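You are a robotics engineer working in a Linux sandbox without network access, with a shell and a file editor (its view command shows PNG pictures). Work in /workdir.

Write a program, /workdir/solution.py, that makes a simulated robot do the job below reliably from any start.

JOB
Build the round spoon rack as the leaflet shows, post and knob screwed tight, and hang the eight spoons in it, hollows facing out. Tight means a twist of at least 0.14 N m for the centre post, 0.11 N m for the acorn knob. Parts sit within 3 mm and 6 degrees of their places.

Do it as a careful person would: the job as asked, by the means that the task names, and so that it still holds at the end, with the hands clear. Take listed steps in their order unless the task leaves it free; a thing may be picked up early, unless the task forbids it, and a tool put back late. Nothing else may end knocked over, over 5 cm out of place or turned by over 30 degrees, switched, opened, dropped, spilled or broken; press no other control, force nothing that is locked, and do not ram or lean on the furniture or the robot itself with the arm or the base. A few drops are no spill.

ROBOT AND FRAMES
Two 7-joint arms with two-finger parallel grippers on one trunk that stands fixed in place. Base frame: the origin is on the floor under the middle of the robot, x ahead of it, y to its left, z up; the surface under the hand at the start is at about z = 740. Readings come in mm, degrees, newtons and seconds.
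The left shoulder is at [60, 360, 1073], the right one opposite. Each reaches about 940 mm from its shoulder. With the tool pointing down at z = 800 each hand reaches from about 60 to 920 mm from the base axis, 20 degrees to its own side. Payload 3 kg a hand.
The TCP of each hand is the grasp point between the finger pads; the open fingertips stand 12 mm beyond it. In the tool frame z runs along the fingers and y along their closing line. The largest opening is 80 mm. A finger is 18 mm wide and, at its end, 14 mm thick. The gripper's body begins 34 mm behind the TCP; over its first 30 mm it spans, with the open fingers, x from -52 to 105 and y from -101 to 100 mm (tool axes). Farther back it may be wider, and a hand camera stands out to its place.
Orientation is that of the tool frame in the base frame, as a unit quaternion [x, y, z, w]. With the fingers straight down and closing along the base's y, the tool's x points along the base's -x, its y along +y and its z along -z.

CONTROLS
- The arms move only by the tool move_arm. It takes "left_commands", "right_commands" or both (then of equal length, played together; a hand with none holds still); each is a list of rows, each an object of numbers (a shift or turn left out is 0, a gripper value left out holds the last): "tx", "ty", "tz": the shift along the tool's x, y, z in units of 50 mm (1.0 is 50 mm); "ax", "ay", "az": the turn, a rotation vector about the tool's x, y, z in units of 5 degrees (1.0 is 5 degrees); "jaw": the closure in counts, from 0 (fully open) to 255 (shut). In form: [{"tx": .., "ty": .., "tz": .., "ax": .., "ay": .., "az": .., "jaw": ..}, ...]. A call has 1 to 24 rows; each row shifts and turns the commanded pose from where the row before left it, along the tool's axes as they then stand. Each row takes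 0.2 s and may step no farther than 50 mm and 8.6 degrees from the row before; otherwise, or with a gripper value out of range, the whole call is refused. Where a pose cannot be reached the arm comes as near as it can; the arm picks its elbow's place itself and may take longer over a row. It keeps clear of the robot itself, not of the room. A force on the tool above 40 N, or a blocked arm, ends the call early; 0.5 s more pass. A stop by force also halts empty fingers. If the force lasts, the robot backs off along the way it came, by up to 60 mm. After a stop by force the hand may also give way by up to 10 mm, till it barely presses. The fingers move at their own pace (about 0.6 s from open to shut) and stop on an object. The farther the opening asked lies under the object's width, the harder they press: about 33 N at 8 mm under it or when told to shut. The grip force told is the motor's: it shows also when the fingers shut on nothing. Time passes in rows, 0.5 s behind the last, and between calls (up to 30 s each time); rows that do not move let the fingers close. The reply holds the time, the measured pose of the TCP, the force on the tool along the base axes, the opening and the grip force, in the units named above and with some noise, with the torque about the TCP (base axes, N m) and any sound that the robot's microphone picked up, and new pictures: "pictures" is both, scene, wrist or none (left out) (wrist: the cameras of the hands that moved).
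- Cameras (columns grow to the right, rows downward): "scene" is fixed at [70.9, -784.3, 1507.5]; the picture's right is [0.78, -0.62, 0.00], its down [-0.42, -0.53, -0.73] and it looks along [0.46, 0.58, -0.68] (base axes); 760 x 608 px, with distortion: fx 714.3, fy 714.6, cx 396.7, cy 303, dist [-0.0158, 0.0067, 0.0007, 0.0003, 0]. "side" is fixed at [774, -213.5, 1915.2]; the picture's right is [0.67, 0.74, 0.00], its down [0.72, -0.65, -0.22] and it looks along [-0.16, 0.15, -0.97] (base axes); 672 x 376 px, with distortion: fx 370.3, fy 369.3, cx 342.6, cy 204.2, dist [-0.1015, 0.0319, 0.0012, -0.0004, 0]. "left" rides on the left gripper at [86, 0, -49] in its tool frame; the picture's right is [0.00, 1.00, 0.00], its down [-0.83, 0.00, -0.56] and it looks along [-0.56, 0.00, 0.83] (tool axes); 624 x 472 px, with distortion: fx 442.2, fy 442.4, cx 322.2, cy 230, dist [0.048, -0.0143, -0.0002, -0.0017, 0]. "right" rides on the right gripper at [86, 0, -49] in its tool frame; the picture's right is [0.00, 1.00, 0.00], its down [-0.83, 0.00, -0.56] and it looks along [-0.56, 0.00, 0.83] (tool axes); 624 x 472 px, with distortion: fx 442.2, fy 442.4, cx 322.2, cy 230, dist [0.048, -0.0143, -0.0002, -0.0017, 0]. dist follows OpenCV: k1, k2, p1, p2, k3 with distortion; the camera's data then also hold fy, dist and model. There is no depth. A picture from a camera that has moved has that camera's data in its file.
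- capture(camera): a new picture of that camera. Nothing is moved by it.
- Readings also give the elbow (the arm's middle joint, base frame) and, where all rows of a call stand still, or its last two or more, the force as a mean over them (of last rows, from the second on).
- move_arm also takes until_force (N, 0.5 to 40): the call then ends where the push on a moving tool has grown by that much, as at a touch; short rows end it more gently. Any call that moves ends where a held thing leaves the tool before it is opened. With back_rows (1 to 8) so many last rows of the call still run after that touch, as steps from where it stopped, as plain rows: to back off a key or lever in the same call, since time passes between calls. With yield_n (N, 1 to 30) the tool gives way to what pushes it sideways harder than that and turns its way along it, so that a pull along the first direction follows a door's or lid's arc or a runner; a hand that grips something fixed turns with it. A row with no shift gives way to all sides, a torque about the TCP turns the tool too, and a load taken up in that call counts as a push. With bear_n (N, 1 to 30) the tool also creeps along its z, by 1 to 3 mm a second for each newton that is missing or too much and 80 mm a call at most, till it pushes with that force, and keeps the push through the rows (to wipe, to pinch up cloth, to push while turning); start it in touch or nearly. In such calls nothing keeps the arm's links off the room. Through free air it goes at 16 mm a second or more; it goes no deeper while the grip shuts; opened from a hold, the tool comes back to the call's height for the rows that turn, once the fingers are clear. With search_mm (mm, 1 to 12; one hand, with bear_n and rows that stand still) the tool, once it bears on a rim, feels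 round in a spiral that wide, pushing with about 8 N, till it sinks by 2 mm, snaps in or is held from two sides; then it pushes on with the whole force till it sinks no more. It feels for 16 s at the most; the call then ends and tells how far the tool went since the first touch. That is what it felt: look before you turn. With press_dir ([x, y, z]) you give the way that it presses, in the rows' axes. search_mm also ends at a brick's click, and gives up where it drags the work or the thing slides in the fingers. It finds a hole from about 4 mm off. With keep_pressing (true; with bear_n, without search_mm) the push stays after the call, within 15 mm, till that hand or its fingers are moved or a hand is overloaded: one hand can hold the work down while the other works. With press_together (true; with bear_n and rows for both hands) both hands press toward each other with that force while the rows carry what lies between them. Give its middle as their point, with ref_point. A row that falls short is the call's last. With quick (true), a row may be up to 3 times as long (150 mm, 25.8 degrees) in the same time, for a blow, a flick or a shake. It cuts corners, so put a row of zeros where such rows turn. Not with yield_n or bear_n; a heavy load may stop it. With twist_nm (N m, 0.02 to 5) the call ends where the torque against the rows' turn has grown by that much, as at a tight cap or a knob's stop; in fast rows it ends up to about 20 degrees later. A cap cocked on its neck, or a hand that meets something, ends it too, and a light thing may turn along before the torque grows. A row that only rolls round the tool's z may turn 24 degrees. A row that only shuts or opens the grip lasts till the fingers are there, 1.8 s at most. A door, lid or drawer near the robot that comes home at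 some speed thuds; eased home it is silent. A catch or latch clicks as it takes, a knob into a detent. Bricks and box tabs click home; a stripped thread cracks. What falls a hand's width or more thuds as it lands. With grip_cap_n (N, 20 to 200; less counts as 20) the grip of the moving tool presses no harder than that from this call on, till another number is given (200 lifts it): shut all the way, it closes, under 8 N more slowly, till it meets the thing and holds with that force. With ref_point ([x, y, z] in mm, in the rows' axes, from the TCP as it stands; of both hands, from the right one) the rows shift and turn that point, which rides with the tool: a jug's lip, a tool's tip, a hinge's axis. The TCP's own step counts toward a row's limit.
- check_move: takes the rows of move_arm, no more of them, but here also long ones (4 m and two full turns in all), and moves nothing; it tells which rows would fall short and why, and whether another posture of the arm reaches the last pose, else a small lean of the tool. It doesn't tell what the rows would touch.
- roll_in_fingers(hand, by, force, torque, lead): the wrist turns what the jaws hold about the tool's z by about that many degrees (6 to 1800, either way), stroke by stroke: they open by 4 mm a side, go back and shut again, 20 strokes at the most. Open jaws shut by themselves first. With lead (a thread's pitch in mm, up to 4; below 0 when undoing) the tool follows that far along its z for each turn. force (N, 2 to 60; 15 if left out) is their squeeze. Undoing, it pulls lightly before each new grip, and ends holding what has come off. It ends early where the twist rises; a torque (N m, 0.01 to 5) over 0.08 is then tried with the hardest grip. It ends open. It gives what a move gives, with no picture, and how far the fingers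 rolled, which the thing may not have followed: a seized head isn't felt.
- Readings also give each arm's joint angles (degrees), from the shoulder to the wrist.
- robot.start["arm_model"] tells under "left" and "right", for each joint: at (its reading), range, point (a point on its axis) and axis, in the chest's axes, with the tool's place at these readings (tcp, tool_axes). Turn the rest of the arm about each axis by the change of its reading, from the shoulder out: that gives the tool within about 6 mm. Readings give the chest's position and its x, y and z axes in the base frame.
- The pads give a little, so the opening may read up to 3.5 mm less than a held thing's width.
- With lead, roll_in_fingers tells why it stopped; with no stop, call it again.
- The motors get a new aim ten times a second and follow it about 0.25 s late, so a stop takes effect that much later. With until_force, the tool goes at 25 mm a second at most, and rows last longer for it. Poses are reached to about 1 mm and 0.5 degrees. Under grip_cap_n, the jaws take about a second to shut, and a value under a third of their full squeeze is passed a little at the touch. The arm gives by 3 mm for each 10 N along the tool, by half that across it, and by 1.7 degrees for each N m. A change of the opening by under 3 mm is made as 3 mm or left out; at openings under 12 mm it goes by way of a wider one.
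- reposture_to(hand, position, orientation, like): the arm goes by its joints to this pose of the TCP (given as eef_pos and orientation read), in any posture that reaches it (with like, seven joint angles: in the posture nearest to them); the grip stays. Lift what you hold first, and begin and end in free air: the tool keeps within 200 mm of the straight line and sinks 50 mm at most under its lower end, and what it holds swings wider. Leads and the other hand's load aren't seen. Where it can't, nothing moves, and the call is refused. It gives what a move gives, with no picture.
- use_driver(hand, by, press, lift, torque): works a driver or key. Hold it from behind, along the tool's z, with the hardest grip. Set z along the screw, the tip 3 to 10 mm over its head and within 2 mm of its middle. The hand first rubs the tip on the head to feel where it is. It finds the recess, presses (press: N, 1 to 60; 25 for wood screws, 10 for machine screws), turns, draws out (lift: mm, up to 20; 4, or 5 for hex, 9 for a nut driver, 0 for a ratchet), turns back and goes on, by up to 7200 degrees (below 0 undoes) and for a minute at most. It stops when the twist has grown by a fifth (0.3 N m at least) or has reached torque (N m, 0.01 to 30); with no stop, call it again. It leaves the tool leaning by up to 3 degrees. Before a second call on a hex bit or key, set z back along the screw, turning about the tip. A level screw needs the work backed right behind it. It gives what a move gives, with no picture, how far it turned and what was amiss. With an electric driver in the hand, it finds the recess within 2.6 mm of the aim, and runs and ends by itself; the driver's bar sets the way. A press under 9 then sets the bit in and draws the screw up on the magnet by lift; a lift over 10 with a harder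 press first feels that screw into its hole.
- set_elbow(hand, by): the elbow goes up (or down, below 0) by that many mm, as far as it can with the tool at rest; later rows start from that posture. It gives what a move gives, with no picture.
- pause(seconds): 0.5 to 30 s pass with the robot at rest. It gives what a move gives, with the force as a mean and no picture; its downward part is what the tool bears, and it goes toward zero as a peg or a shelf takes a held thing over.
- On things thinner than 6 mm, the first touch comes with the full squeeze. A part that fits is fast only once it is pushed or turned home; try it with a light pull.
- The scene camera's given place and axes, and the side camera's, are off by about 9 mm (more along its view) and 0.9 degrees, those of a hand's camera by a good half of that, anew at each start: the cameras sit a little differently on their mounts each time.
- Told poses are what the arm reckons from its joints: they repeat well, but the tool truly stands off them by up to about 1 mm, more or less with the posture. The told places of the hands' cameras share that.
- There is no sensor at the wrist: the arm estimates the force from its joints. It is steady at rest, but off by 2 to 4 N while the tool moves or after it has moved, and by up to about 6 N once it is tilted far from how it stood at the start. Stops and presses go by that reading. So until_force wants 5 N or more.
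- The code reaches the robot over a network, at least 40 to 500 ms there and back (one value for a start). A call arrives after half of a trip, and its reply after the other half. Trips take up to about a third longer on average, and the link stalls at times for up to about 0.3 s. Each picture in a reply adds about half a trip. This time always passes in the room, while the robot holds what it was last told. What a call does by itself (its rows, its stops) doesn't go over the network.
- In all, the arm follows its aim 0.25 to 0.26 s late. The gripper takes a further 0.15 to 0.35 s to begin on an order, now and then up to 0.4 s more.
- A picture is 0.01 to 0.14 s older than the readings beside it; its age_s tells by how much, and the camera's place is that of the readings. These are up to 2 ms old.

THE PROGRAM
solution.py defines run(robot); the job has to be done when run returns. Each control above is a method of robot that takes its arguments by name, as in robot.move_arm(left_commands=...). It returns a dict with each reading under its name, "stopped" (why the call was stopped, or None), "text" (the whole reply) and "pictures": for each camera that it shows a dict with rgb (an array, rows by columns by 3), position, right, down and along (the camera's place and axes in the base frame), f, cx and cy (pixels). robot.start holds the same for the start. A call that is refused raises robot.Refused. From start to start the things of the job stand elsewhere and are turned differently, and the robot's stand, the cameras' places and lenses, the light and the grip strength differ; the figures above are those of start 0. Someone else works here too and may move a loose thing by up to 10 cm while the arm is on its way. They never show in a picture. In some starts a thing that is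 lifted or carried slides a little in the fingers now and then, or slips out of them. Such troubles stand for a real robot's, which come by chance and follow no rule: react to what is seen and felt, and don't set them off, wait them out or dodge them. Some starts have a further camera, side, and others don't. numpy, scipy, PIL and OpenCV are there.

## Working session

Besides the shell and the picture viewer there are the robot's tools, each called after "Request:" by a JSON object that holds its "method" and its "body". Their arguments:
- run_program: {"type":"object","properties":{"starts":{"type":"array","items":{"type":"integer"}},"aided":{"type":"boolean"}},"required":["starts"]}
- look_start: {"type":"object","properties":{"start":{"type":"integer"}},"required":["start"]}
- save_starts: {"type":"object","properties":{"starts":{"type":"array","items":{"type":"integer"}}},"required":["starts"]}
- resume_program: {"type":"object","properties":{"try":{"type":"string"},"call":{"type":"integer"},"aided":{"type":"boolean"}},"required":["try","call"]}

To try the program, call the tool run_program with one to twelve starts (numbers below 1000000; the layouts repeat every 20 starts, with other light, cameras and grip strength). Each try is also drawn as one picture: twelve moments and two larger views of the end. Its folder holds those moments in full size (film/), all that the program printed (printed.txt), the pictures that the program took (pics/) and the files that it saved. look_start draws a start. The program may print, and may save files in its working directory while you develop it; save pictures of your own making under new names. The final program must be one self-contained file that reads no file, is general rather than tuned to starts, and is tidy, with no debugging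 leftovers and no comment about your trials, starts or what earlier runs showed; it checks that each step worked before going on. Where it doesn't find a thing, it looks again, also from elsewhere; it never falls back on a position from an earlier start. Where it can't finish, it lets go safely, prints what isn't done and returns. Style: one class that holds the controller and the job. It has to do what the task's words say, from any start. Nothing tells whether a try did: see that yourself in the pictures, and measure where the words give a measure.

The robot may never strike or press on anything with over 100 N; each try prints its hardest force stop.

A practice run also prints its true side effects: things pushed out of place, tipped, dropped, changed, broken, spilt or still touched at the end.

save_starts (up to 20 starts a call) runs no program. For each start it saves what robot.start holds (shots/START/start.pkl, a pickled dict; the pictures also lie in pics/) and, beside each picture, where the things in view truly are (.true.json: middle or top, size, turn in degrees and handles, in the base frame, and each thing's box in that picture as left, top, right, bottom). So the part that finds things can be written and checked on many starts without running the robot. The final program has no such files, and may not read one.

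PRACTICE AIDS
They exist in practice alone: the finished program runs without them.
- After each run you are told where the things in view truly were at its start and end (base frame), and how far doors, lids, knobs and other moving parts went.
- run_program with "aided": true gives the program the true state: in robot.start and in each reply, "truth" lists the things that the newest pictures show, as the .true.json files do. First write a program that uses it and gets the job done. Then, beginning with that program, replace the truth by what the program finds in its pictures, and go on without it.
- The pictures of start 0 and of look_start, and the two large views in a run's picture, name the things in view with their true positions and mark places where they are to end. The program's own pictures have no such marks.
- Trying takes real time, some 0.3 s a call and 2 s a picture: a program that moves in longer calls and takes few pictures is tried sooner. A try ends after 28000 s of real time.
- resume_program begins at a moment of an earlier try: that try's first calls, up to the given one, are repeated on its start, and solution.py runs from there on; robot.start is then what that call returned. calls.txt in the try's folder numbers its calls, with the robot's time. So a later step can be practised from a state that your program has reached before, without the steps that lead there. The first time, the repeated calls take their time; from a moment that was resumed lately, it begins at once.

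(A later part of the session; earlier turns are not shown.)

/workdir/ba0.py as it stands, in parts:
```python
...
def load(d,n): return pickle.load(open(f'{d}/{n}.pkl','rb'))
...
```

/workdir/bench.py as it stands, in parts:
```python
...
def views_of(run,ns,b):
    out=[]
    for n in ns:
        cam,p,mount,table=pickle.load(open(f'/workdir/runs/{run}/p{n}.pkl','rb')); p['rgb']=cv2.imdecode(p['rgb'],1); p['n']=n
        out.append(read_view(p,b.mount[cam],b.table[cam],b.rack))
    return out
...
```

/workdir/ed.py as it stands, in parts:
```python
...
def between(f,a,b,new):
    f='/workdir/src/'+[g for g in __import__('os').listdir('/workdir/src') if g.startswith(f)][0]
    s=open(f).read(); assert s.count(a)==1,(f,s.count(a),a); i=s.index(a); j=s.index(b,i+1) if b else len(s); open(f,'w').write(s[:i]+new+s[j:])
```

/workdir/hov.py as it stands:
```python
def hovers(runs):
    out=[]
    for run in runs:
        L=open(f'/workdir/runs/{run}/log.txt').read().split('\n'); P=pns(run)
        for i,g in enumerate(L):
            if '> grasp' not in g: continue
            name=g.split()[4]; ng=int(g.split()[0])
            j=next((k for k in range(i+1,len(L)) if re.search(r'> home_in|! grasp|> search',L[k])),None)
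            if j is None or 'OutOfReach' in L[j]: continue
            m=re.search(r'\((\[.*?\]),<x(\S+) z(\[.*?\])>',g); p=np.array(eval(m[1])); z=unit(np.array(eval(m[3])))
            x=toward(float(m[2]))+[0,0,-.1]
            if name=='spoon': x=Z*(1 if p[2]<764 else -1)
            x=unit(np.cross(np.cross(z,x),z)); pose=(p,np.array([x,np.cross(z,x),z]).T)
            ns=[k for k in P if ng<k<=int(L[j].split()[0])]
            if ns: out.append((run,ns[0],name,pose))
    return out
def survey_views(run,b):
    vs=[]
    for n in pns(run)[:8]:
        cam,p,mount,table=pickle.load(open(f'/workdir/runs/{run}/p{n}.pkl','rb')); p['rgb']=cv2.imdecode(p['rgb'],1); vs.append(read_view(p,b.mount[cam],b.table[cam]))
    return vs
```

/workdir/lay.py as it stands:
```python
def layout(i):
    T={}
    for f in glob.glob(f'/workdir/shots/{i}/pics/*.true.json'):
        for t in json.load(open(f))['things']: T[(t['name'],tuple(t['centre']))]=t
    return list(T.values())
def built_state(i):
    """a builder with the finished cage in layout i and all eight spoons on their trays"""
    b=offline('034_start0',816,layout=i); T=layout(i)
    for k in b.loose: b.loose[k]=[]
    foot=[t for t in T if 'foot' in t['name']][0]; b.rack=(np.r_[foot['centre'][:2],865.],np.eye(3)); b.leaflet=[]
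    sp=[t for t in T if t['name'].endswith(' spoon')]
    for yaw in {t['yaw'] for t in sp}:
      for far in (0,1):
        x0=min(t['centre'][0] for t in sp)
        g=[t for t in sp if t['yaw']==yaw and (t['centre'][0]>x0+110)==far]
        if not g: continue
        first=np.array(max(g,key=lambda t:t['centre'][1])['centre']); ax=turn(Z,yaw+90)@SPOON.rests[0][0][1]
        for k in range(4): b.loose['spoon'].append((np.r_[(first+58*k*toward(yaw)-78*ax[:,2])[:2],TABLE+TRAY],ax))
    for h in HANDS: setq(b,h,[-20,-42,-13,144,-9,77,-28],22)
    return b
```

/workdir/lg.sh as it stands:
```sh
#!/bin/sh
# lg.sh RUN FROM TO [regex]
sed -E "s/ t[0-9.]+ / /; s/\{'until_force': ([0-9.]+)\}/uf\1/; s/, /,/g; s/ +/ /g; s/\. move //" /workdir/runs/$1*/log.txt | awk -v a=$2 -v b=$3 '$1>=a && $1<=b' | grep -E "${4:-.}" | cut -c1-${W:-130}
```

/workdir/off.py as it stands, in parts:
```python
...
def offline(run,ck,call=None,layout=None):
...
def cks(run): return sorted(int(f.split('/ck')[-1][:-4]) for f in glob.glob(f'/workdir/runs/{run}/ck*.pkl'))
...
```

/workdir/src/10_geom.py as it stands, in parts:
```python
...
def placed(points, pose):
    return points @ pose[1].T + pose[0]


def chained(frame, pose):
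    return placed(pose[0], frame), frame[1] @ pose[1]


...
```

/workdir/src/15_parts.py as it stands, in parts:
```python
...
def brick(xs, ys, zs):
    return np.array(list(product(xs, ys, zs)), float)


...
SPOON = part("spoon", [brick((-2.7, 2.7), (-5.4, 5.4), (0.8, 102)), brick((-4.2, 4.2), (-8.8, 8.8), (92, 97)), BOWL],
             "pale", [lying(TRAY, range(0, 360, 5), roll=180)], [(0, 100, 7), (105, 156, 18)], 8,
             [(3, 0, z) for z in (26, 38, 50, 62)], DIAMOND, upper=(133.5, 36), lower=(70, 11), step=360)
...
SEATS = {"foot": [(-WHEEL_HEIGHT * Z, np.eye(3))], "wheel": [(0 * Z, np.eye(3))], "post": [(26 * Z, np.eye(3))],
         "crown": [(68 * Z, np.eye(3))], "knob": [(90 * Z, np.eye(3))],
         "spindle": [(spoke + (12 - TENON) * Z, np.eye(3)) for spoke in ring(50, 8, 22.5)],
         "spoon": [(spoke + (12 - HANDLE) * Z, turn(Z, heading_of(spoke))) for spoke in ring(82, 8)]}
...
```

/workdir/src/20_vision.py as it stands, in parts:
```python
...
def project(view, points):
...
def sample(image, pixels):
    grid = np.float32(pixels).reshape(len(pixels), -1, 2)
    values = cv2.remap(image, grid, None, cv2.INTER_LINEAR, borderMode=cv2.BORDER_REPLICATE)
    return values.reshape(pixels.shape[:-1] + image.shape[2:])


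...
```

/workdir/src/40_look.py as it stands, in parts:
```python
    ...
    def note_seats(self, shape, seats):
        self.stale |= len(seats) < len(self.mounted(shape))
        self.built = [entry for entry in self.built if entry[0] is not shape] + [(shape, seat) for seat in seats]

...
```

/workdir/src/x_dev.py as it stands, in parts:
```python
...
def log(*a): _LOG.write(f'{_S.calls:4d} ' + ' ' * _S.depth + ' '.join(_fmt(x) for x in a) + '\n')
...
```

View /workdir/v/a.png

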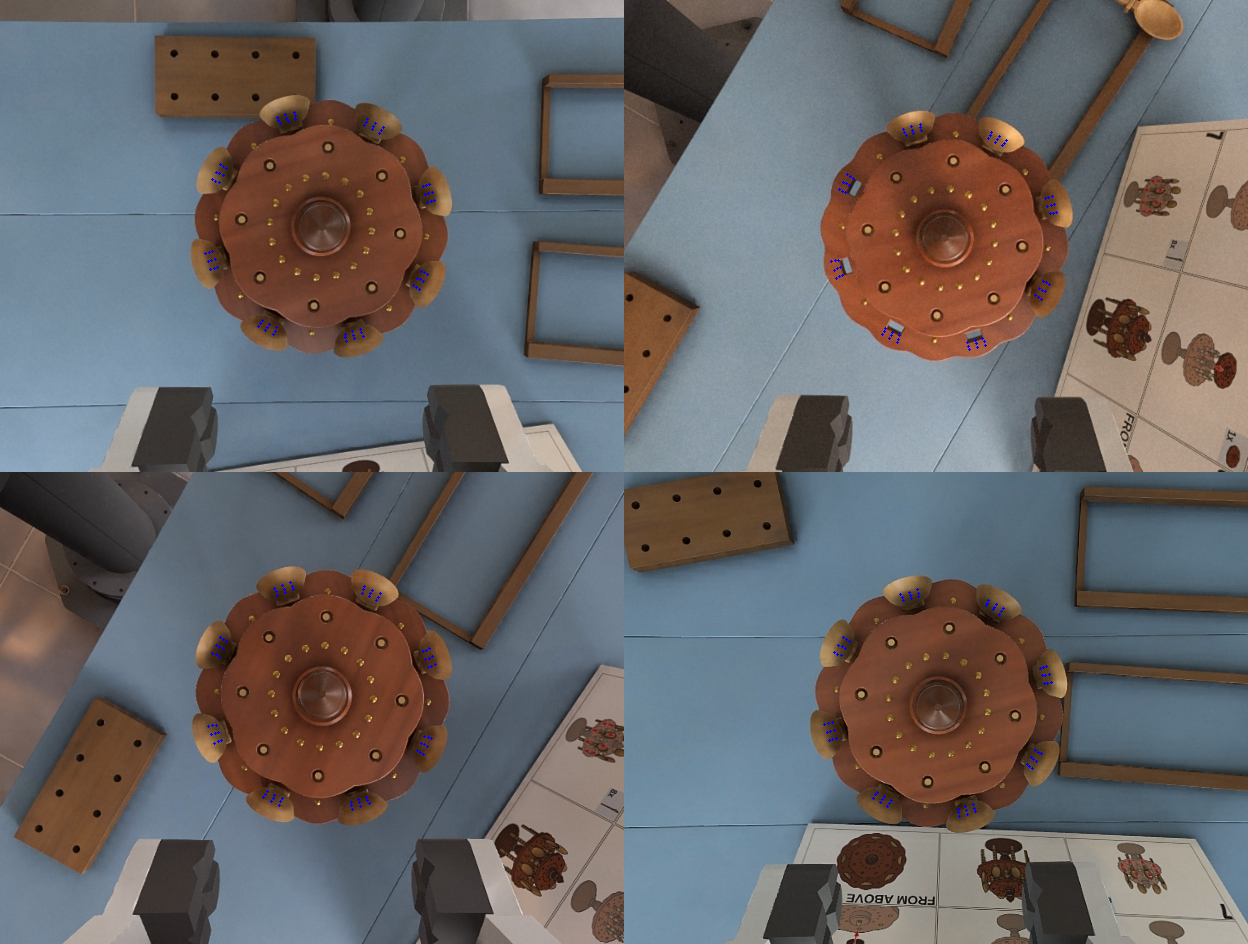

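```bash
cd /workdir && cat > t.py <<'E'
exec(open('bench.py').read())
np.set_printoptions(precision=2,suppress=True,linewidth=200)
for s in range(146,158):
    run=f'052_start{s}'
    ns=[int(l.split()[0]) for l in open(f'runs/{run}/log.txt') if re.match(r'\s*\d+\s+spoons ',l)][:2 if s not in (153,157) else 5]
    for n in ns:
        ck=min(c for c in cks(run) if c>=n)
        b=offline(run,ck); v=views_of(run,[n],b)[0]
        out=[]
        for zs,x in (((134,140,146),-3),):
            P=project(v,np.array([placed(brick((x,),(-6,0,6),zs),chained(b.rack,seat)) for seat in SEATS['spoon']]))
            out+=[sample(v.shades['pale'],P).mean(1), sample(v.shades['wood']-v.shades['red'],P).mean(1)]
            c=np.log(sample(v.colour,P)); out.append((c[...,0]-2*c[...,1]+c[...,2]).mean(1))
        print(s,n,*out)
E
python3 t.py
```

```text
146 943 [0.35 0.42 0.19 0.   0.   0.   0.27 0.2 ] [1. 1. 1. 0. 0. 0. 1. 1.] [-0.12 -0.09 -0.09  0.28  0.24  0.28 -0.11 -0.08]
146 1117 [0.47 0.46 0.11 0.66 0.68 0.45 0.36 0.41] [1. 1. 1. 1. 1. 1. 1. 1.] [-0.11 -0.09 -0.12 -0.1  -0.11 -0.12 -0.09 -0.1 ]
147 897 [0.19 0.63 0.81 0.74 0.   0.   0.   0.  ] [1. 1. 1. 1. 0. 0. 0. 0.] [-0.09 -0.09 -0.11 -0.08  0.27  0.29  0.25  0.29]
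147 1123 [0.98 0.67 0.66 0.49 0.25 0.97 0.43 0.44] [1. 1. 1. 1. 1. 1. 1. 1.] [-0.11 -0.1  -0.08 -0.09 -0.1  -0.09 -0.11 -0.08]
148 943 [0.   0.19 0.72 0.88 0.9  0.   0.   0.  ] [0. 1. 1. 1. 1. 0. 0. 0.] [ 0.29 -0.1  -0.09 -0.1  -0.09  0.28  0.28  0.25]
148 1166 [0.82 0.8  0.7  0.5  0.28 0.17 0.63 0.8 ] [1. 1. 1. 1. 1. 1. 1. 1.] [-0.09 -0.1  -0.09 -0.08 -0.1  -0.08 -0.1  -0.1 ]
149 950 [0.44 0.94 0.41 0.   0.   0.   0.   0.34] [1. 1. 1. 0. 0. 0. 0. 1.] [-0.07 -0.09 -0.09  0.3   0.27  0.3   0.29 -0.06]
149 1170 [0.88 0.79 0.84 0.15 0.41 0.84 0.59 0.78] [1. 1. 1. 1. 1. 1. 1. 1.] [-0.1  -0.08 -0.07 -0.06 -0.07 -0.08 -0.1  -0.09]
150 985 [0.3  0.51 0.99 0.51 0.   0.   0.   0.  ] [1. 1. 1. 1. 0. 0. 0. 0.] [-0.11 -0.1  -0.12 -0.11  0.27  0.19  0.25  0.24]
150 1204 [0.56 0.86 0.55 0.66 0.33 0.49 0.98 0.39] [1. 1. 1. 1. 1. 1. 1. 1.] [-0.13 -0.13 -0.11 -0.09 -0.09 -0.12 -0.13 -0.12]
151 1048 [0.25 0.61 0.96 0.67 0.   0.   0.   0.  ] [1. 1. 1. 1. 0. 0. 0. 0.] [-0.07 -0.09 -0.09 -0.1   0.25  0.29  0.28  0.27]
151 1273 [0.78 0.84 0.49 0.49 0.21 0.66 0.91 0.73] [1. 1. 1. 1. 1. 1. 1. 1.] [-0.1  -0.1  -0.09 -0.09 -0.08 -0.09 -0.1  -0.1 ]
152 879 [0.   0.42 0.52 0.81 0.82 0.   0.   0.  ] [0. 1. 1. 1. 1. 0. 0. 0.] [ 0.26 -0.08 -0.09 -0.1  -0.1   0.27  0.24  0.27]
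152 1101 [0.87 0.51 0.59 0.   0.56 0.48 0.63 0.67] [1. 1. 1. 1. 1. 1. 1. 1.] [-0.08 -0.09 -0.1  -0.09 -0.1  -0.09 -0.07 -0.11]
153 684 [0. 0. 0. 0. 0. 0. 0. 0.] [0. 0. 0. 0. 0. 0. 0. 0.] [0.23 0.3  0.31 0.28 0.28 0.27 0.23 0.25]
153 821 [0.   0.68 0.51 0.   0.   0.   0.   0.  ] [0. 1. 1. 0. 0. 0. 0. 0.] [ 0.24 -0.09 -0.09  0.28  0.28  0.27  0.22  0.26]
153 1278 [0.95 0.81 0.82 0.   0.   0.   0.33 0.56] [1. 1. 1. 0. 0. 0. 1. 1.] [-0.08 -0.09 -0.08  0.25  0.29  0.3  -0.08 -0.08]
153 1455 [0.94 0.81 0.81 0.   0.5  0.65 0.24 0.64] [1. 1. 1. 0. 1. 1. 1. 1.] [-0.08 -0.09 -0.08  0.26 -0.09 -0.09 -0.08 -0.06]
153 1623 [0.94 0.74 0.83 0.   0.46 0.72 0.26 0.4 ] [1. 1. 1. 0. 1. 1. 1. 1.] [-0.09 -0.1  -0.1   0.27 -0.1  -0.1  -0.1  -0.08]
154 950 [0.66 0.77 0.65 0.8  0.   0.   0.   0.  ] [1. 1. 1. 1. 0. 0. 0. 0.] [-0.09 -0.09 -0.11 -0.12  0.23  0.27  0.27  0.27]
154 1171 [1.   0.77 0.57 0.55 0.56 0.99 0.58 0.32] [1. 1. 1. 1. 1. 1. 1. 1.] [-0.11 -0.11 -0.11 -0.09 -0.1  -0.1  -0.1  -0.1 ]
155 847 [0.5  0.9  0.59 0.   0.   0.   0.   0.  ] [1. 1. 1. 0. 0. 0. 0. 1.] [-0.07 -0.08 -0.09  0.28  0.29  0.29  0.25 -0.05]
155 986 [0.51 0.9  0.7  0.   0.97 0.   0.   0.4 ] [1. 1. 1. 0. 1. 0. 1. 1.] [-0.07 -0.09 -0.09  0.27 -0.09  0.29 -0.05 -0.07]
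156 918 [0.53 0.7  0.6  0.   0.   0.   0.   0.41] [1. 1. 1. 0. 0. 0. 0. 1.] [-0.09 -0.09 -0.07  0.25  0.29  0.28  0.22 -0.08]
156 1143 [0.72 0.65 0.51 0.3  0.48 0.64 0.61 0.73] [1. 1. 1. 1. 1. 1. 1. 1.] [-0.09 -0.09 -0.08 -0.09 -0.09 -0.09 -0.07 -0.09]
157 787 [0.   0.   0.7  0.65 0.   0.   0.   0.  ] [0. 0. 1. 1. 0. 0. 0. 0.] [ 0.22  0.21 -0.11 -0.09  0.26  0.27  0.24  0.2 ]
157 1045 [0.   0.   0.67 0.7  0.   0.   0.   0.  ] [0. 0. 1. 1. 0. 0. 0. 0.] [ 0.22  0.23 -0.12 -0.11  0.26  0.26  0.24  0.21]
157 1169 [0.   0.   0.71 0.69 0.   0.   0.   0.  ] [0. 0. 1. 1. 0. 0. 0. 0.] [ 0.23  0.22 -0.11 -0.1   0.27  0.28  0.24  0.21]
157 1613 [0.   0.   0.71 0.65 0.58 0.   0.   0.  ] [0. 0. 1. 1. 1. 0. 0. 0.] [ 0.22  0.22 -0.12 -0.1  -0.1   0.27  0.24  0.22]
```

```bash
cd /workdir && sed -i 's/for zs,x in (((134,140,146),-3),):/for zs,x in (((116,124,132),-3),):/; s/        print(s,n,\*out)/        print(s,n,out[1])/' t.py && python3 t.py | awk '{printf "%s | ", $0} END {print ""}'; cat ed.py; for s in 146 149 150 151 153 155 157; do echo == $s; grep -E '^ *[0-9]+  ?! ' runs/052_start$s/log.txt | grep -v 'no spoon' | cut -c1-110 | head -16; done
```

```text
146 943 [1. 1. 1. 0. 0. 0. 1. 1.] | 146 1117 [1. 1. 1. 1. 1. 1. 1. 1.] | 147 897 [1. 1. 1. 1. 0. 0. 0. 0.] | 147 1123 [1. 1. 1. 1. 1. 1. 1. 1.] | 148 943 [0. 1. 1. 1. 1. 0. 0. 0.] | 148 1166 [1. 1. 1. 1. 1. 1. 1. 1.] | 149 950 [1. 1. 1. 0. 0. 0. 0. 1.] | 149 1170 [1. 1. 1. 1. 1. 1. 1. 1.] | 150 985 [1. 1. 1. 1. 0. 0. 0. 0.] | 150 1204 [1. 1. 1. 1. 1. 1. 1. 1.] | 151 1048 [1. 1. 1. 1. 0. 0. 0. 0.] | 151 1273 [1. 1. 1. 1. 1. 1. 1. 1.] | 152 879 [0. 1. 1. 1. 1. 0. 0. 0.] | 152 1101 [1. 1. 1. 1. 1. 1. 1. 1.] | 153 684 [0. 0. 0. 0. 0. 0. 0. 0.] | 153 821 [0. 1. 1. 0. 0. 0. 0. 0.] | 153 1278 [1.   1.   1.   0.   0.   0.02 1.   1.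  ] | 153 1455 [1. 1. 1. 0. 1. 1. 1. 1.] | 153 1623 [1. 1. 1. 0. 1. 1. 1. 1.] | 154 950 [1. 1. 1. 1. 0. 0. 0. 0.] | 154 1171 [1. 1. 1. 1. 1. 1. 1. 1.] | 155 847 [1. 1. 1. 0. 0. 0. 0. 1.] | 155 986 [1. 1. 1. 0. 1. 0. 1. 1.] | 156 918 [1. 1. 1. 0. 0. 0. 0. 1.] | 156 1143 [1. 1. 1. 1. 1. 1. 1. 1.] | 157 787 [0. 0. 1. 1. 0. 0. 0. 0.] | 157 1045 [0. 0. 1. 1. 0. 0. 0. 0.] | 157 1169 [0. 0. 1. 1. 0. 0. 0. 0.] | 157 1613 [0. 0. 1. 1. 1. 0. 0. 0.] | 
def sub(f,a,b):
    f='/workdir/src/'+[g for g in __import__('os').listdir('/workdir/src') if g.startswith(f)][0]
    s=open(f).read(); assert s.count(a)==1,(f,s.count(a),a); open(f,'w').write(s.replace(a,b))
def between(f,a,b,new):
    f='/workdir/src/'+[g for g in __import__('os').listdir('/workdir/src') if g.startswith(f)][0]
    s=open(f).read(); assert s.count(a)==1,(f,s.count(a),a); i=s.index(a); j=s.index(b,i+1) if b else len(s); open(f,'w').write(s[:i]+new+s[j:])
== 146
== 149
== 150
== 151
== 153
== 155
== 157
```

```bash
cd /workdir && python3 - <<'E'
exec(open('ed.py').read())
between('40','        bowls = [placed(brick((-1,)','    def review','''        bowl = brick((-3,), (-6, 0, 6), (116, 124, 132))
        pixels = project(view, np.array([placed(bowl, chained(self.rack, seat)) for seat in SEATS["spoon"]]))
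        boxwood = sample(view.shades["wood"] - view.shades["red"], pixels).mean(1)
        log("spoons", *boxwood)
        self.note_seats(SPOON, [seat for seat, share in zip(SEATS["spoon"], boxwood) if share > 0.5])

''')
E
for s in 146 149 150 151 153 155 157; do echo == $s; grep -E '^ *[0-9]+ +! ' runs/052_start$s/log.txt | grep -v 'no spoon' | awk '!s[$1]++' | sed -E 's/ +/ /g' | cut -c1-110 | head -16; done
```

```text
== 146
 47 ! grasp OutOfReach the left hand finds no way to [ 456. -106. 758.]
 48 ! grasp OutOfReach the left hand finds no way to [ 456. -106. 758.]
 51 ! grasp OutOfReach the right hand finds no way to [ 456. -106. 758.]
 79 ! close_on Trouble the left hand missed the knob
 89 ! close_on Trouble the left hand missed the knob
 96 ! grasp Trouble the knob is not where it was
== 149
 428 ! mount_crown Trouble a spindle is missing from the wheel
 458 ! grasp OutOfReach the spindle cannot be gripped there
 461 ! grasp OutOfReach the left hand finds no way to [ 526. -277. 890.]
 462 ! grasp OutOfReach the right hand finds no way to [ 526. -277. 890.]
 463 ! grasp OutOfReach the left hand finds no way to [ 546. -280. 890.]
 487 ! put_down Trouble the spindle met the table sooner than it should
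== 150
 76 ! grasp OutOfReach the left hand finds no way to [457. -44. 756.]
 88 ! grasp Trouble the post slipped out of the left hand
 120 ! grasp Trouble the post slipped out of the left hand
== 151
 57 ! close_on Trouble the left hand missed the knob
 64 ! grasp Trouble the knob is not where it was
 307 ! come_over Trouble the spindle slipped out of the right hand
 339 ! grasp OutOfReach the left hand finds no way to [ 623. -388. 754.]
 366 ! grasp OutOfReach the left hand finds no way to [ 623. -388. 754.]
 378 ! come_over Trouble the spindle slipped out of the right hand
 410 ! grasp OutOfReach the left hand finds no way to [ 623. -388. 754.]
 411 ! grasp OutOfReach the left hand finds no way to [585. -51. 754.]
 438 ! grasp OutOfReach the left hand finds no way to [ 623. -388. 754.]
 439 ! grasp OutOfReach the left hand finds no way to [585. -51. 754.]
 468 ! grasp OutOfReach the left hand finds no way to [ 623. -388. 754.]
 469 ! grasp OutOfReach the left hand finds no way to [585. -51. 754.]
 497 ! grasp OutOfReach the left hand finds no way to [ 623. -388. 754.]
 498 ! grasp OutOfReach the left hand finds no way to [585. -51. 754.]
 524 ! grasp OutOfReach the left hand finds no way to [ 623. -388. 754.]
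 525 ! grasp OutOfReach the left hand finds no way to [585. -51. 754.]
== 153
 48 ! grasp OutOfReach the left hand finds no way to [ 452. -314. 758.]
 49 ! grasp OutOfReach the left hand finds no way to [ 452. -314. 758.]
 666 ! close_on Trouble the right hand missed the spoon
 677 ! hand_over Trouble the right hand missed the spoon
 816 ! come_over Trouble the spoon slipped out of the right hand
1059 ! fit_in Trouble the spoon does not go into its place
1307 ! grasp OutOfReach the left hand finds no way to [ 613. -176. 754.]
1308 ! grasp OutOfReach the left hand finds no way to [ 696. -124. 754.]
1330 ! grasp OutOfReach the left hand finds no way to [ 696. -124. 754.]
1369 ! grasp OutOfReach the left hand finds no way to [ 696. -124. 754.]
1388 ! grasp OutOfReach the left hand finds no way to [ 696. -124. 754.]
1428 ! grasp OutOfReach the left hand finds no way to [ 696. -124. 754.]
1429 ! grasp OutOfReach the left hand finds no way to [ 696. -124. 754.]
1430 ! grasp OutOfReach the right hand finds no way to [ 696. -124. 754.]
1431 ! grasp OutOfReach the left hand finds no way to [674. -73. 754.]
1432 ! grasp OutOfReach the right hand finds no way to [674. -73. 754.]
== 155
 47 ! grasp OutOfReach the left hand finds no way to [607. -43. 758.]
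 981 ! come_over Trouble the spoon slipped out of the right hand
1137 ! hang_spoon Trouble the spoon does not go down into its slot
1148 ! hang_spoon Trouble the spoon does not go down into its slot
1149 ! put_down OutOfReach the right hand finds no way to [ 379. -108. 775.]
1159 ! hang_spoon Trouble the spoon does not go down into its slot
1170 ! hang_spoon Trouble the spoon does not go down into its slot
1181 ! hang_spoon Trouble the spoon does not go down into its slot
1182 ! put_down OutOfReach the right hand finds no way to [ 379. -108. 775.]
1192 ! hang_spoon Trouble the spoon does not go down into its slot
1203 ! hang_spoon Trouble the spoon does not go down into its slot
1214 ! hang_spoon Trouble the spoon does not go down into its slot
1215 ! put_down OutOfReach the right hand finds no way to [ 379. -108. 775.]
1225 ! hang_spoon Trouble the spoon does not go down into its slot
1236 ! hang_spoon Trouble the spoon does not go down into its slot
1247 ! hang_spoon Trouble the spoon does not go down into its slot
== 157
 781 ! hand_over OutOfReach the right hand finds no way to [368. 0. 979.]
 931 ! fit_in Trouble the spoon does not go into its place
 988 ! hang_spoon Trouble the spoon does not go down into its slot
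 989 ! put_down OutOfReach the right hand finds no way to [ 390. -335. 767.]
 999 ! hang_spoon Trouble the spoon does not go down into its slot
1038 ! hand_over OutOfReach the right hand finds no way to [440. 103. 978.]
1074 ! grasp OutOfReach the left hand finds no way to [ 573. -262. 754.]
1157 ! hang_spoon Trouble the spoon does not go down into its slot
1198 ! grasp OutOfReach the left hand finds no way to [ 574. -262. 754.]
1211 ! present OutOfReach the hands find no place to pass the spoon
1212 ! find_rack OutOfReach the left hand finds no way to [ 330. 560. 1150.]
1319 ! fit_in Trouble the spoon does not go into its place
1411 ! fit_in Trouble the spoon does not go into its place
1412 ! put_down OutOfReach the right hand finds no way to [281. -49. 770.]
1482 ! grasp OutOfReach the left hand finds no way to [ 574. -262. 754.]
1521 ! grasp OutOfReach the left hand finds no way to [ 574. -262. 754.]
```

```bash
cd /workdir && W=170 ./lg.sh 052_start149 395 500 '[<>!]|spindle ' | grep -vE 'home_in|let_go|> look|check_rack' | head -70
```

```text
 396 < lower = 6.61
 396 > lower right [530.2,-242.5,935.2] 20
 399 < lower = 4.51
 399 < insert = 4.51
 399 < fit_in = 4.51
 400 > see_load right view400
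 400 < see_load = {pose=([520.6,-243.9,874.2],<x25.5 z[8.0,0.6,56.7]>) marks=0 outline=0.70 worth=0.70}
 402 < attempt = True
 402 > attempt mount_spindle
 402 > mount_spindle
 402 > clear_wheel
 402 > fetch spindle
 402 > pick spindle
 402 > grasp right spindle ([351.7,-329.4,746.0],<x0.0 z[0.0,0.0,57.3]>)
 410 > close_on right spindle ([353.0,-329.1,746.0],<x0.0 z[0.0,0.0,57.3]>) 66 13 1.50
 413 < pick = True
 413 > come_over ((9.00,([565.0,-256.9,867.0],<x-65.4 z[0.0,0.0,57.3]>),-87.91),(8.25,([565.0,-256.9,867.0],<x-65.4 z[0.0,0.0,57.3]>),-72.91),(7.50,([565.0,-256.9,867.0],
 415 < come_over = 4
 415 > fit_in ([46.2,-19.1,2.0],<x0.0 z[0.0,0.0,57.3]>) -27.91 10.00 20
 417 > see_load right view417
 417 < see_load = {pose=([566.3,-256.8,894.7],<x-50.6 z[-0.6,-0.4,57.3]>) marks=0 outline=0.72 worth=0.72}
 417 > insert ([564.9,-256.9,867.0],<x-66.0 z[0.0,0.0,57.3]>) -27.91 10.00 20 [0.0,0.0,0.0]
 420 > lower right [564.4,-255.9,933.6] 8
 422 < lower = -0.53
 422 > lower right [564.4,-255.9,933.6] 20
 424 < lower = -0.63
 424 < insert = -0.63
 424 < fit_in = -0.63
 426 < attempt = True
 426 > attempt mount_crown
 426 > mount_crown
 426 > count_spindles
 426 > find_rack
 428 < find_rack = view428
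 428 spindle 0.88 [1.9,-0.6,71.0]
 428 spindle 0.87 [1.2,0.5,71.0]
 428 spindle 0.93 [-0.6,-0.7,71.0]
 428 spindle 0.92 [1.4,0.1,71.0]
 428 spindle 0.93 [1.8,0.3,71.0]
 428 spindle 0.92 [0.5,0.9,71.0]
 428 spindle 0.12 [-0.9,-10.0,70.3]
 428 spindle 0.30 [-2.0,-17.0,68.9]
 428 spindle 0.81 [-0.2,0.9,71.0]
 428 < count_spindles = ((([46.2,19.1,2.0],<x0.0 z[0.0,0.0,57.3]>),[1.3,1.5,0.0]),(([19.1,46.2,2.0],<x0.0 z[0.0,0.0,57.3]>),[0.0,1.3,0.0]),(([-19.1,46.2,2.0],<x0.0 z[0.0,
 428 ! mount_crown Trouble a spindle is missing from the wheel
 428 > back_off
 428 < attempt = False
 428 > attempt review
 428 > review
 428 > count_spindles
 428 > find_rack
 430 < find_rack = view430
 430 spindle 0.87 [1.9,-0.7,71.0]
 430 spindle 0.85 [1.4,0.5,71.0]
 430 spindle 0.91 [-0.5,-0.5,71.0]
 430 spindle 0.90 [1.4,0.4,71.0]
 430 spindle 0.96 [1.6,0.5,71.0]
 430 spindle 0.93 [0.2,1.0,71.0]
 430 spindle 0.10 [-1.8,-10.1,70.3]
 430 spindle 0.30 [-2.1,-16.9,68.9]
 430 spindle 0.87 [-0.4,0.7,71.0]
 430 < count_spindles = ((([46.2,19.1,2.0],<x0.0 z[0.0,0.0,57.3]>),[1.4,1.5,0.0]),(([19.1,46.2,2.0],<x0.0 z[0.0,0.0,57.3]>),[0.0,1.4,0.0]),(([-19.1,46.2,2.0],<x0.0 z[0.0,
 430 < attempt = True
 430 > attempt mount_spindle
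 430 > mount_spindle
 430 > clear_wheel
 456 > take_stock (view434,view436,view438,view440,view442,view446,view448,view450..)
 456 > find_rack
 458 < find_rack = view458
 458 > bring_near spindle (([583.5,-284.2,883.5],<x173.1 z[-56.9,6.8,0.0]>))
```

```bash
cd /workdir && for s in 146 147 148 149 150 151 152 153 154 155 156 157; do echo "== $s straighten $(grep -c '> straighten' runs/052_start$s/log.txt)"; grep -E '^ *[0-9]+ +spindle 0' runs/052_start$s/log.txt | awk '{if($1!=p){printf "\n%s:",$1;p=$1} printf " %s",$3} END {print ""}' | grep . ; done
```

```text
== 146 straighten 6
483: 0.89 0.89 0.96 0.91 0.79 0.97 0.94 0.96
538: 0.89 0.94 0.97 0.92 0.80 0.97 0.95 0.93
564: 0.93 0.88 0.95 0.92 0.87 0.97 0.97 0.90
== 147 straighten 6
478: 0.90 0.90 0.84 0.92 0.95 0.87 0.94 0.95
556: 0.92 0.88 0.89 0.89 0.97 0.92 0.96 0.94
== 148 straighten 9
462: 0.93 0.86 0.89 0.87 0.90 0.93 0.96 0.88
528: 0.84 0.82 0.90 0.96 0.91 0.94 0.95 0.89
554: 0.86 0.81 0.90 0.90 0.84 0.93 0.97 0.93
568: 0.87 0.82 0.89 0.90 0.88 0.94 0.92 0.87
== 149 straighten 4
428: 0.88 0.87 0.93 0.92 0.93 0.92 0.12 0.30 0.81
430: 0.87 0.85 0.91 0.90 0.96 0.93 0.10 0.30 0.87
490: 0.85 0.84 0.94 0.94 0.94 0.92 0.08 0.20 0.89
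559: 0.85 0.87 0.92 0.91 0.87 0.93 0.74 0.88
611: 0.87 0.84 0.91 0.87 0.92 0.95 0.81 0.89
== 150 straighten 8
538: 0.83 0.86 0.88 0.94 0.96 0.91 0.94 0.90
604: 0.87 0.80 0.90 0.94 0.93 0.93 0.92 0.91
620: 0.85 0.78 0.85 0.85 0.93 0.89 0.88 0.87
648: 0.90 0.80 0.91 0.91 0.95 0.88 0.91 0.94
== 151 straighten 4
310: 0.95 0.09 0.18 0.10 0.20 0.09 0.22 0.07 0.21 0.08 0.20 0.07 0.23 0.08 0.23
381: 0.94 0.94 0.09 0.20 0.08 0.21 0.08 0.21 0.07 0.21 0.08 0.23 0.06 0.22
652: 0.84 0.86 0.92 0.97 0.94 0.97 0.91 0.89
705: 0.83 0.88 0.88 0.95 0.94 0.94 0.87 0.91
== 152 straighten 5
463: 0.82 0.75 0.84 0.85 0.84 0.90 0.94 0.85
492: 0.85 0.67 0.89 0.87 0.93 0.85 0.97 0.87
507: 0.79 0.78 0.84 0.84 0.81 0.82 0.96 0.90
521: 0.94 0.80 0.84 0.90 0.91 0.82 0.97 0.92
== 153 straighten 3
452: 0.89 0.92 0.96 0.88 0.93 0.97 0.93 0.89
493: 0.89 0.91 0.96 0.86 0.93 0.97 0.93 0.91
== 154 straighten 10
475: 0.89 0.81 0.93 0.97 0.97 0.97 0.96 0.97
564: 0.87 0.85 0.93 0.94 0.97 0.96 0.97 0.95
591: 0.89 0.81 0.90 0.91 0.97 0.95 0.95 0.97
605: 0.81 0.89 0.94 0.97 0.97 0.97 0.97 0.97
== 155 straighten 4
446: 0.86 0.93 0.92 0.90 0.89 0.97 0.93 0.89
492: 0.87 0.91 0.86 0.88 0.93 0.97 0.91 0.84
506: 0.88 0.91 0.93 0.94 0.97 0.95 0.93 0.91
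== 156 straighten 7
478: 0.86 0.88 0.91 0.90 0.90 0.95 0.90 0.90
530: 0.78 0.91 0.91 0.94 0.86 0.95 0.86 0.89
570: 0.81 0.89 0.89 0.92 0.86 0.95 0.89 0.88
== 157 straighten 4
472: 0.84 0.81 0.88 0.90 0.90 0.96 0.90 0.87
516: 0.81 0.80 0.87 0.95 0.90 0.97 0.87 0.95
530: 0.81 0.83 0.90 0.90 0.91 0.93 0.83 0.93
```

```bash
cd /workdir && W=150 ./lg.sh 052_start149 376 402 | grep -vE 'home_in|let_go|> look|check_rack' | head -60; W=170 ./lg.sh 052_start149 458 560 '[<>!]' | grep -vE 'home_in|let_go|> look|check_rack|lower' | head -50
```

```text
 376 r [513.3,-208.5,983.3] F[2.3,-2.0,-2.1] Tz-0.31 w22.6 q[4,-1,12,133,8,57,40] 
 376 < attempt = True
 376 wall 894 cpu 72 {'reposture_to': 196,'capture': 46,'move_arm': 460}
 376 > attempt mount_spindle
 376 > mount_spindle
 376 > clear_wheel
 376 > fetch spindle
 376 > pick spindle
 376 > grasp right spindle ([358.6,-371.1,746.0],<x0.0 z[0.0,0.0,57.3]>)
 377 r [513.4,-208.4,983.1] F[2.4,-2.0,-2.0] Tz-0.31 w22.6 q[4,-1,12,133,8,57,40] 
 378 . repo r [468.5,-214.7,989.7] F[1.7,-1.8,-1.1] Tz0.09 w22.6 q[4,-9,13,141,10,56,40] 
 379 . repo r [359.0,-371.4,877.2] F[1.6,-2.6,0.5] Tz0.17 w22.6 q[-4,-15,1,168,6,37,14] 
 381 r [360.1,-371.7,847.1] F[1.9,-2.4,-0.5] Tz0.18 w22.6 q[-3,-8,1,168,7,30,13] 
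 382 r [359.6,-371.5,826.3] F[1.1,-2.7,0.9] Tz-0.05 w22.6 q[-3,-3,1,168,8,25,12] uf14 
 383 r [359.8,-370.7,817.9] F[2.2,-2.4,1.1] Tz0.18 w22.6 q[-3,-1,1,167,9,23,11] uf14 
 384 r [359.3,-372.1,812.6] F[1.9,-2.6,1.4] Tz0.13 w22.6 q[-3,0,1,167,10,22,11] uf10 
 384 > close_on right spindle ([359.6,-371.3,746.0],<x0.0 z[0.0,0.0,57.3]>) 66 13 1.50
 385 r [359.3,-372.2,812.1] F[1.6,-2.2,-0.1] Tz0.03 w11.9 q[-3,0,1,167,10,22,11] 
 386 r [359.6,-371.8,841.5] F[0.7,-2.0,-1.6] Tz-0.03 w11.9 q[-3,-7,0,168,8,29,13] 
 387 r [359.5,-372.0,917.2] F[1.4,-2.2,-2.0] Tz0.03 w11.9 q[-4,-23,1,166,5,46,15] 
 387 < pick = True
 387 > come_over ((9.00,([529.5,-243.5,867.0],<x-65.6 z[0.0,0.0,57.3]>),-133.06),(8.25,([529.5,-243.5,867.0],<x-65.6 z[0.0,0.0,57.3]>),-118.06),(7.50,
 388 . repo r [529.5,-243.4,1017.8] F[1.5,-1.8,-1.3] Tz-0.04 w11.9 q[5,-2,8,127,3,65,10] 
 388 < come_over = 9
 388 > fit_in ([19.1,-46.2,2.0],<x0.0 z[0.0,0.0,57.3]>) 1.94 10.00 20
 389 r [529.8,-243.4,960.9] F[1.5,-2.0,0.1] Tz0.15 w11.9 q[5,3,8,131,2,56,10] uf14 
 390 > see_load right view390
 390 < see_load = {pose=([535.1,-243.2,892.9],<x24.4 z[-5.6,-0.4,57.0]>) marks=0 outline=0.73 worth=0.73}
 390 > insert ([529.1,-243.5,867.0],<x-65.4 z[0.0,0.0,57.3]>) 1.94 10.00 20 [0.0,0.0,0.0]
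 391 r [530.4,-243.0,956.5] F[0.6,-2.4,0.0] Tz0.08 w11.9 q[5,6,8,126,2,63,10] uf14 
 392 r [530.4,-243.0,952.3] F[1.3,-2.6,1.2] Tz-0.1 w11.9 q[5,7,8,127,2,62,10] uf14 
 393 r [530.4,-244.0,948.3] F[2.2,-2.1,0.8] Tz0.08 w11.9 q[5,7,8,127,2,62,10] uf14 
 393 > lower right [530.2,-242.5,935.2] 8
 394 r [531.0,-243.1,941.8] F[1.3,-2.7,2.0] Tz-0.04 w11.9 q[5,8,8,127,2,61,10] uf8 STOP stopped in row 3 (right hand): the force on the tool changed b
 395 r [530.7,-242.9,941.8] F[0.3,-1.8,0.5] Tz0.02 w11.9 q[5,8,8,127,2,61,10] uf8 STOP stopped in row 3 (right hand): the force on the tool changed by
 396 r [530.8,-242.9,941.8] F[0.0,-1.9,1.0] Tz0.02 w11.9 q[5,8,8,127,2,61,10] 
 396 < lower = 6.61
 396 > lower right [530.2,-242.5,935.2] 20
 397 r [533.4,-242.2,940.6] F[1.4,-1.2,-1.4] Tz0.09 w11.9 q[5,8,8,127,1,60,10] uf20 STOP stopped in row 4 (right hand): the force on the tool changed 
 398 r [534.3,-242.7,939.9] F[0.9,-0.8,-0.3] Tz0.03 w11.6 q[5,8,8,127,1,60,10] uf20 STOP stopped in row 4 (right hand): the force on the tool changed 
 399 r [529.9,-243.0,939.7] F[3.4,-0.6,-0.2] Tz0.06 w11.6 q[5,8,8,128,2,60,10] 
 399 < lower = 4.51
 399 < insert = 4.51
 399 < fit_in = 4.51
 400 > see_load right view400
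 400 < see_load = {pose=([520.6,-243.9,874.2],<x25.5 z[8.0,0.6,56.7]>) marks=0 outline=0.70 worth=0.70}
 401 r [530.0,-243.1,939.7] F[3.3,-0.5,-0.2] Tz0.06 w22.6 q[5,8,8,128,2,60,10] 
 402 r [529.7,-243.0,990.5] F[3.5,-2.2,-1.9] Tz-0.28 w22.6 q[5,3,8,125,2,67,9] 
 402 < attempt = True
 402 wall 944 cpu 74 {'reposture_to': 202,'capture': 48,'move_arm': 499}
 402 > attempt mount_spindle
 402 > mount_spindle
 402 > clear_wheel
 402 > fetch spindle
 402 > pick spindle
 402 > grasp right spindle ([351.7,-329.4,746.0],<x0.0 z[0.0,0.0,57.3]>)
 458 < find_rack = view458
 458 > bring_near spindle (([583.5,-284.2,883.5],<x173.1 z[-56.9,6.8,0.0]>))
 458 > grasp left spindle ([583.5,-284.2,883.5],<x173.1 z[-56.9,6.8,0.0]>) (18,13) 0
 458 ! grasp OutOfReach the spindle cannot be gripped there
 458 > grasp right spindle ([583.5,-284.2,883.5],<x173.1 z[-56.9,6.8,0.0]>) (18,13) 0
 458 ! grasp OutOfReach the spindle cannot be gripped there
 458 > grasp left spindle ([583.5,-284.2,883.5],<x173.1 z[-56.9,6.8,0.0]>) (38,13) 0
 458 ! grasp OutOfReach the spindle cannot be gripped there
 458 > grasp right spindle ([583.5,-284.2,883.5],<x173.1 z[-56.9,6.8,0.0]>) (38,13) 0
 458 ! grasp OutOfReach the spindle cannot be gripped there
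 458 > grasp left spindle ([583.5,-284.2,883.5],<x173.1 z[-56.9,6.8,0.0]>) (58,13) 0
 461 ! grasp OutOfReach the left hand finds no way to [ 526. -277. 890.]
 461 > grasp right spindle ([583.5,-284.2,883.5],<x173.1 z[-56.9,6.8,0.0]>) (58,13) 0
 462 ! grasp OutOfReach the right hand finds no way to [ 526. -277. 890.]
 462 > grasp left spindle ([583.5,-284.2,883.5],<x173.1 z[-56.9,6.8,0.0]>) (38.00,76.00) 90
 463 ! grasp OutOfReach the left hand finds no way to [ 546. -280. 890.]
 463 > grasp right spindle ([583.5,-284.2,883.5],<x173.1 z[-56.9,6.8,0.0]>) (38.00,76.00) 90
 470 > close_on right spindle ([583.7,-284.4,883.5],<x173.1 z[-56.9,6.8,0.0]>) 38.00 76.00 1.50
 473 > set_down right
 473 > put_down right [480.0,60.0,740.0] ((1.50,751.00,<x-120.0 z[-28.6,-49.6,0.0]>),(1.00,751.00,<x-90.0 z[0.0,-57.3,0.0]>),(0.50,751.00,<x-60.0 z[28.7,-49.6,0.0]>),(0.0
 480 > put_down right [480.0,60.0,740.0] ((1.50,751.00,<x-120.0 z[-28.6,-49.6,0.0]>),(1.00,751.00,<x-90.0 z[0.0,-57.3,0.0]>),(0.50,751.00,<x-60.0 z[28.7,-49.6,0.0]>),(0.0
 487 ! put_down Trouble the spindle met the table sooner than it should
 487 ! put_down Trouble the spindle met the table sooner than it should
 487 ! set_down Trouble the spindle met the table sooner than it should
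 487 ! bring_near Trouble the spindle met the table sooner than it should
 487 ! clear_wheel Trouble the spindle met the table sooner than it should
 487 ! mount_spindle Trouble the spindle met the table sooner than it should
 487 > back_off
 487 < attempt = False
 487 > attempt review
 487 > review
 487 > count_spindles
 487 > find_rack
 490 < find_rack = view490
 490 < count_spindles = ((([46.2,19.1,2.0],<x0.0 z[0.0,0.0,57.3]>),[1.4,1.5,0.0]),(([19.1,46.2,2.0],<x0.0 z[0.0,0.0,57.3]>),[0.1,1.5,0.0]),(([-19.1,46.2,2.0],<x0.0 z[0.0,
 490 < attempt = True
 490 > attempt mount_spindle
 490 > mount_spindle
 490 > clear_wheel
 516 > take_stock (view494,view496,view498,view500,view502,view506,view508,view510..)
 516 > fetch spindle
 516 > pick spindle
 516 > grasp left spindle ([348.9,-149.8,746.5],<x-113.5 z[-22.8,-52.6,0.0]>)
 527 > close_on left spindle ([348.8,-149.7,746.5],<x-114.0 z[-23.3,-52.4,0.0]>) 18 13 1.50
 530 < pick = True
 530 > hand_over
 531 > present
 533 < present = -130
 538 > close_on right spindle ([483.2,-5.3,896.5],<x-130.1 z[0.2,0.2,57.3]>) 66.00 13
 543 > come_over ((9.00,([527.2,-240.7,867.0],<x-68.6 z[0.0,0.0,57.3]>),-136.13),(8.25,([527.2,-240.7,867.0],<x-68.6 z[0.0,0.0,57.3]>),-121.13),(7.50,([527.2,-240.7,867.0
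```

```bash
cd /workdir && cat > pv.py <<'E'
import sys,pickle,cv2,numpy as np
from PIL import Image
# pv.py run n n n ... [run2 n ...]  -> v/a.png, 2 or 3 wide
ims=[]; run=None
for a in sys.argv[1:]:
    if '_' in a: run=a; continue
    p=pickle.load(open(f'/workdir/runs/{run}/p{a}.pkl','rb'))[1]; im=cv2.imdecode(p['rgb'],1); im=np.uint8(255*(im/255)**.75)
    cv2.putText(im,f'{run[-3:]} {a}',(5,18),0,0.6,(255,255,0),2); ims.append(im)
w=2 if len(ims)<=4 else 3
while len(ims)%w and len(ims)>w: ims.append(ims[0]*0)
im=np.vstack([np.hstack(ims[i:i+w]) for i in range(0,len(ims),w)])
if w==3: im=cv2.resize(im,None,fx=0.75,fy=0.75,interpolation=cv2.INTER_AREA)
Image.fromarray(im).save('/workdir/v/a.png')
E
ls runs/052_start149/p[345]*.pkl | tr '\n' ' ' | sed 's/runs.052_start149.//g'
```

```text
p3.pkl p308.pkl p31.pkl p319.pkl p332.pkl p343.pkl p356.pkl p36.pkl p366.pkl p38.pkl p380.pkl p390.pkl p40.pkl p400.pkl p406.pkl p417.pkl p42.pkl p428.pkl p430.pkl p434.pkl p436.pkl p438.pkl p44.pkl p440.pkl p442.pkl p446.pkl p448.pkl p450.pkl p452.pkl p454.pkl p456.pkl p458.pkl p46.pkl p466.pkl p490.pkl p494.pkl p496.pkl p498.pkl p5.pkl p50.pkl p500.pkl p502.pkl p506.pkl p508.pkl p510.pkl p512.pkl p514.pkl p516.pkl p523.pkl p547.pkl p559.pkl p562.pkl p574.pkl p587.pkl p599.pkl 
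```

```bash
cd /workdir && python3 pv.py 052_start149 380 390 400 428
```

```text
(no output)
```

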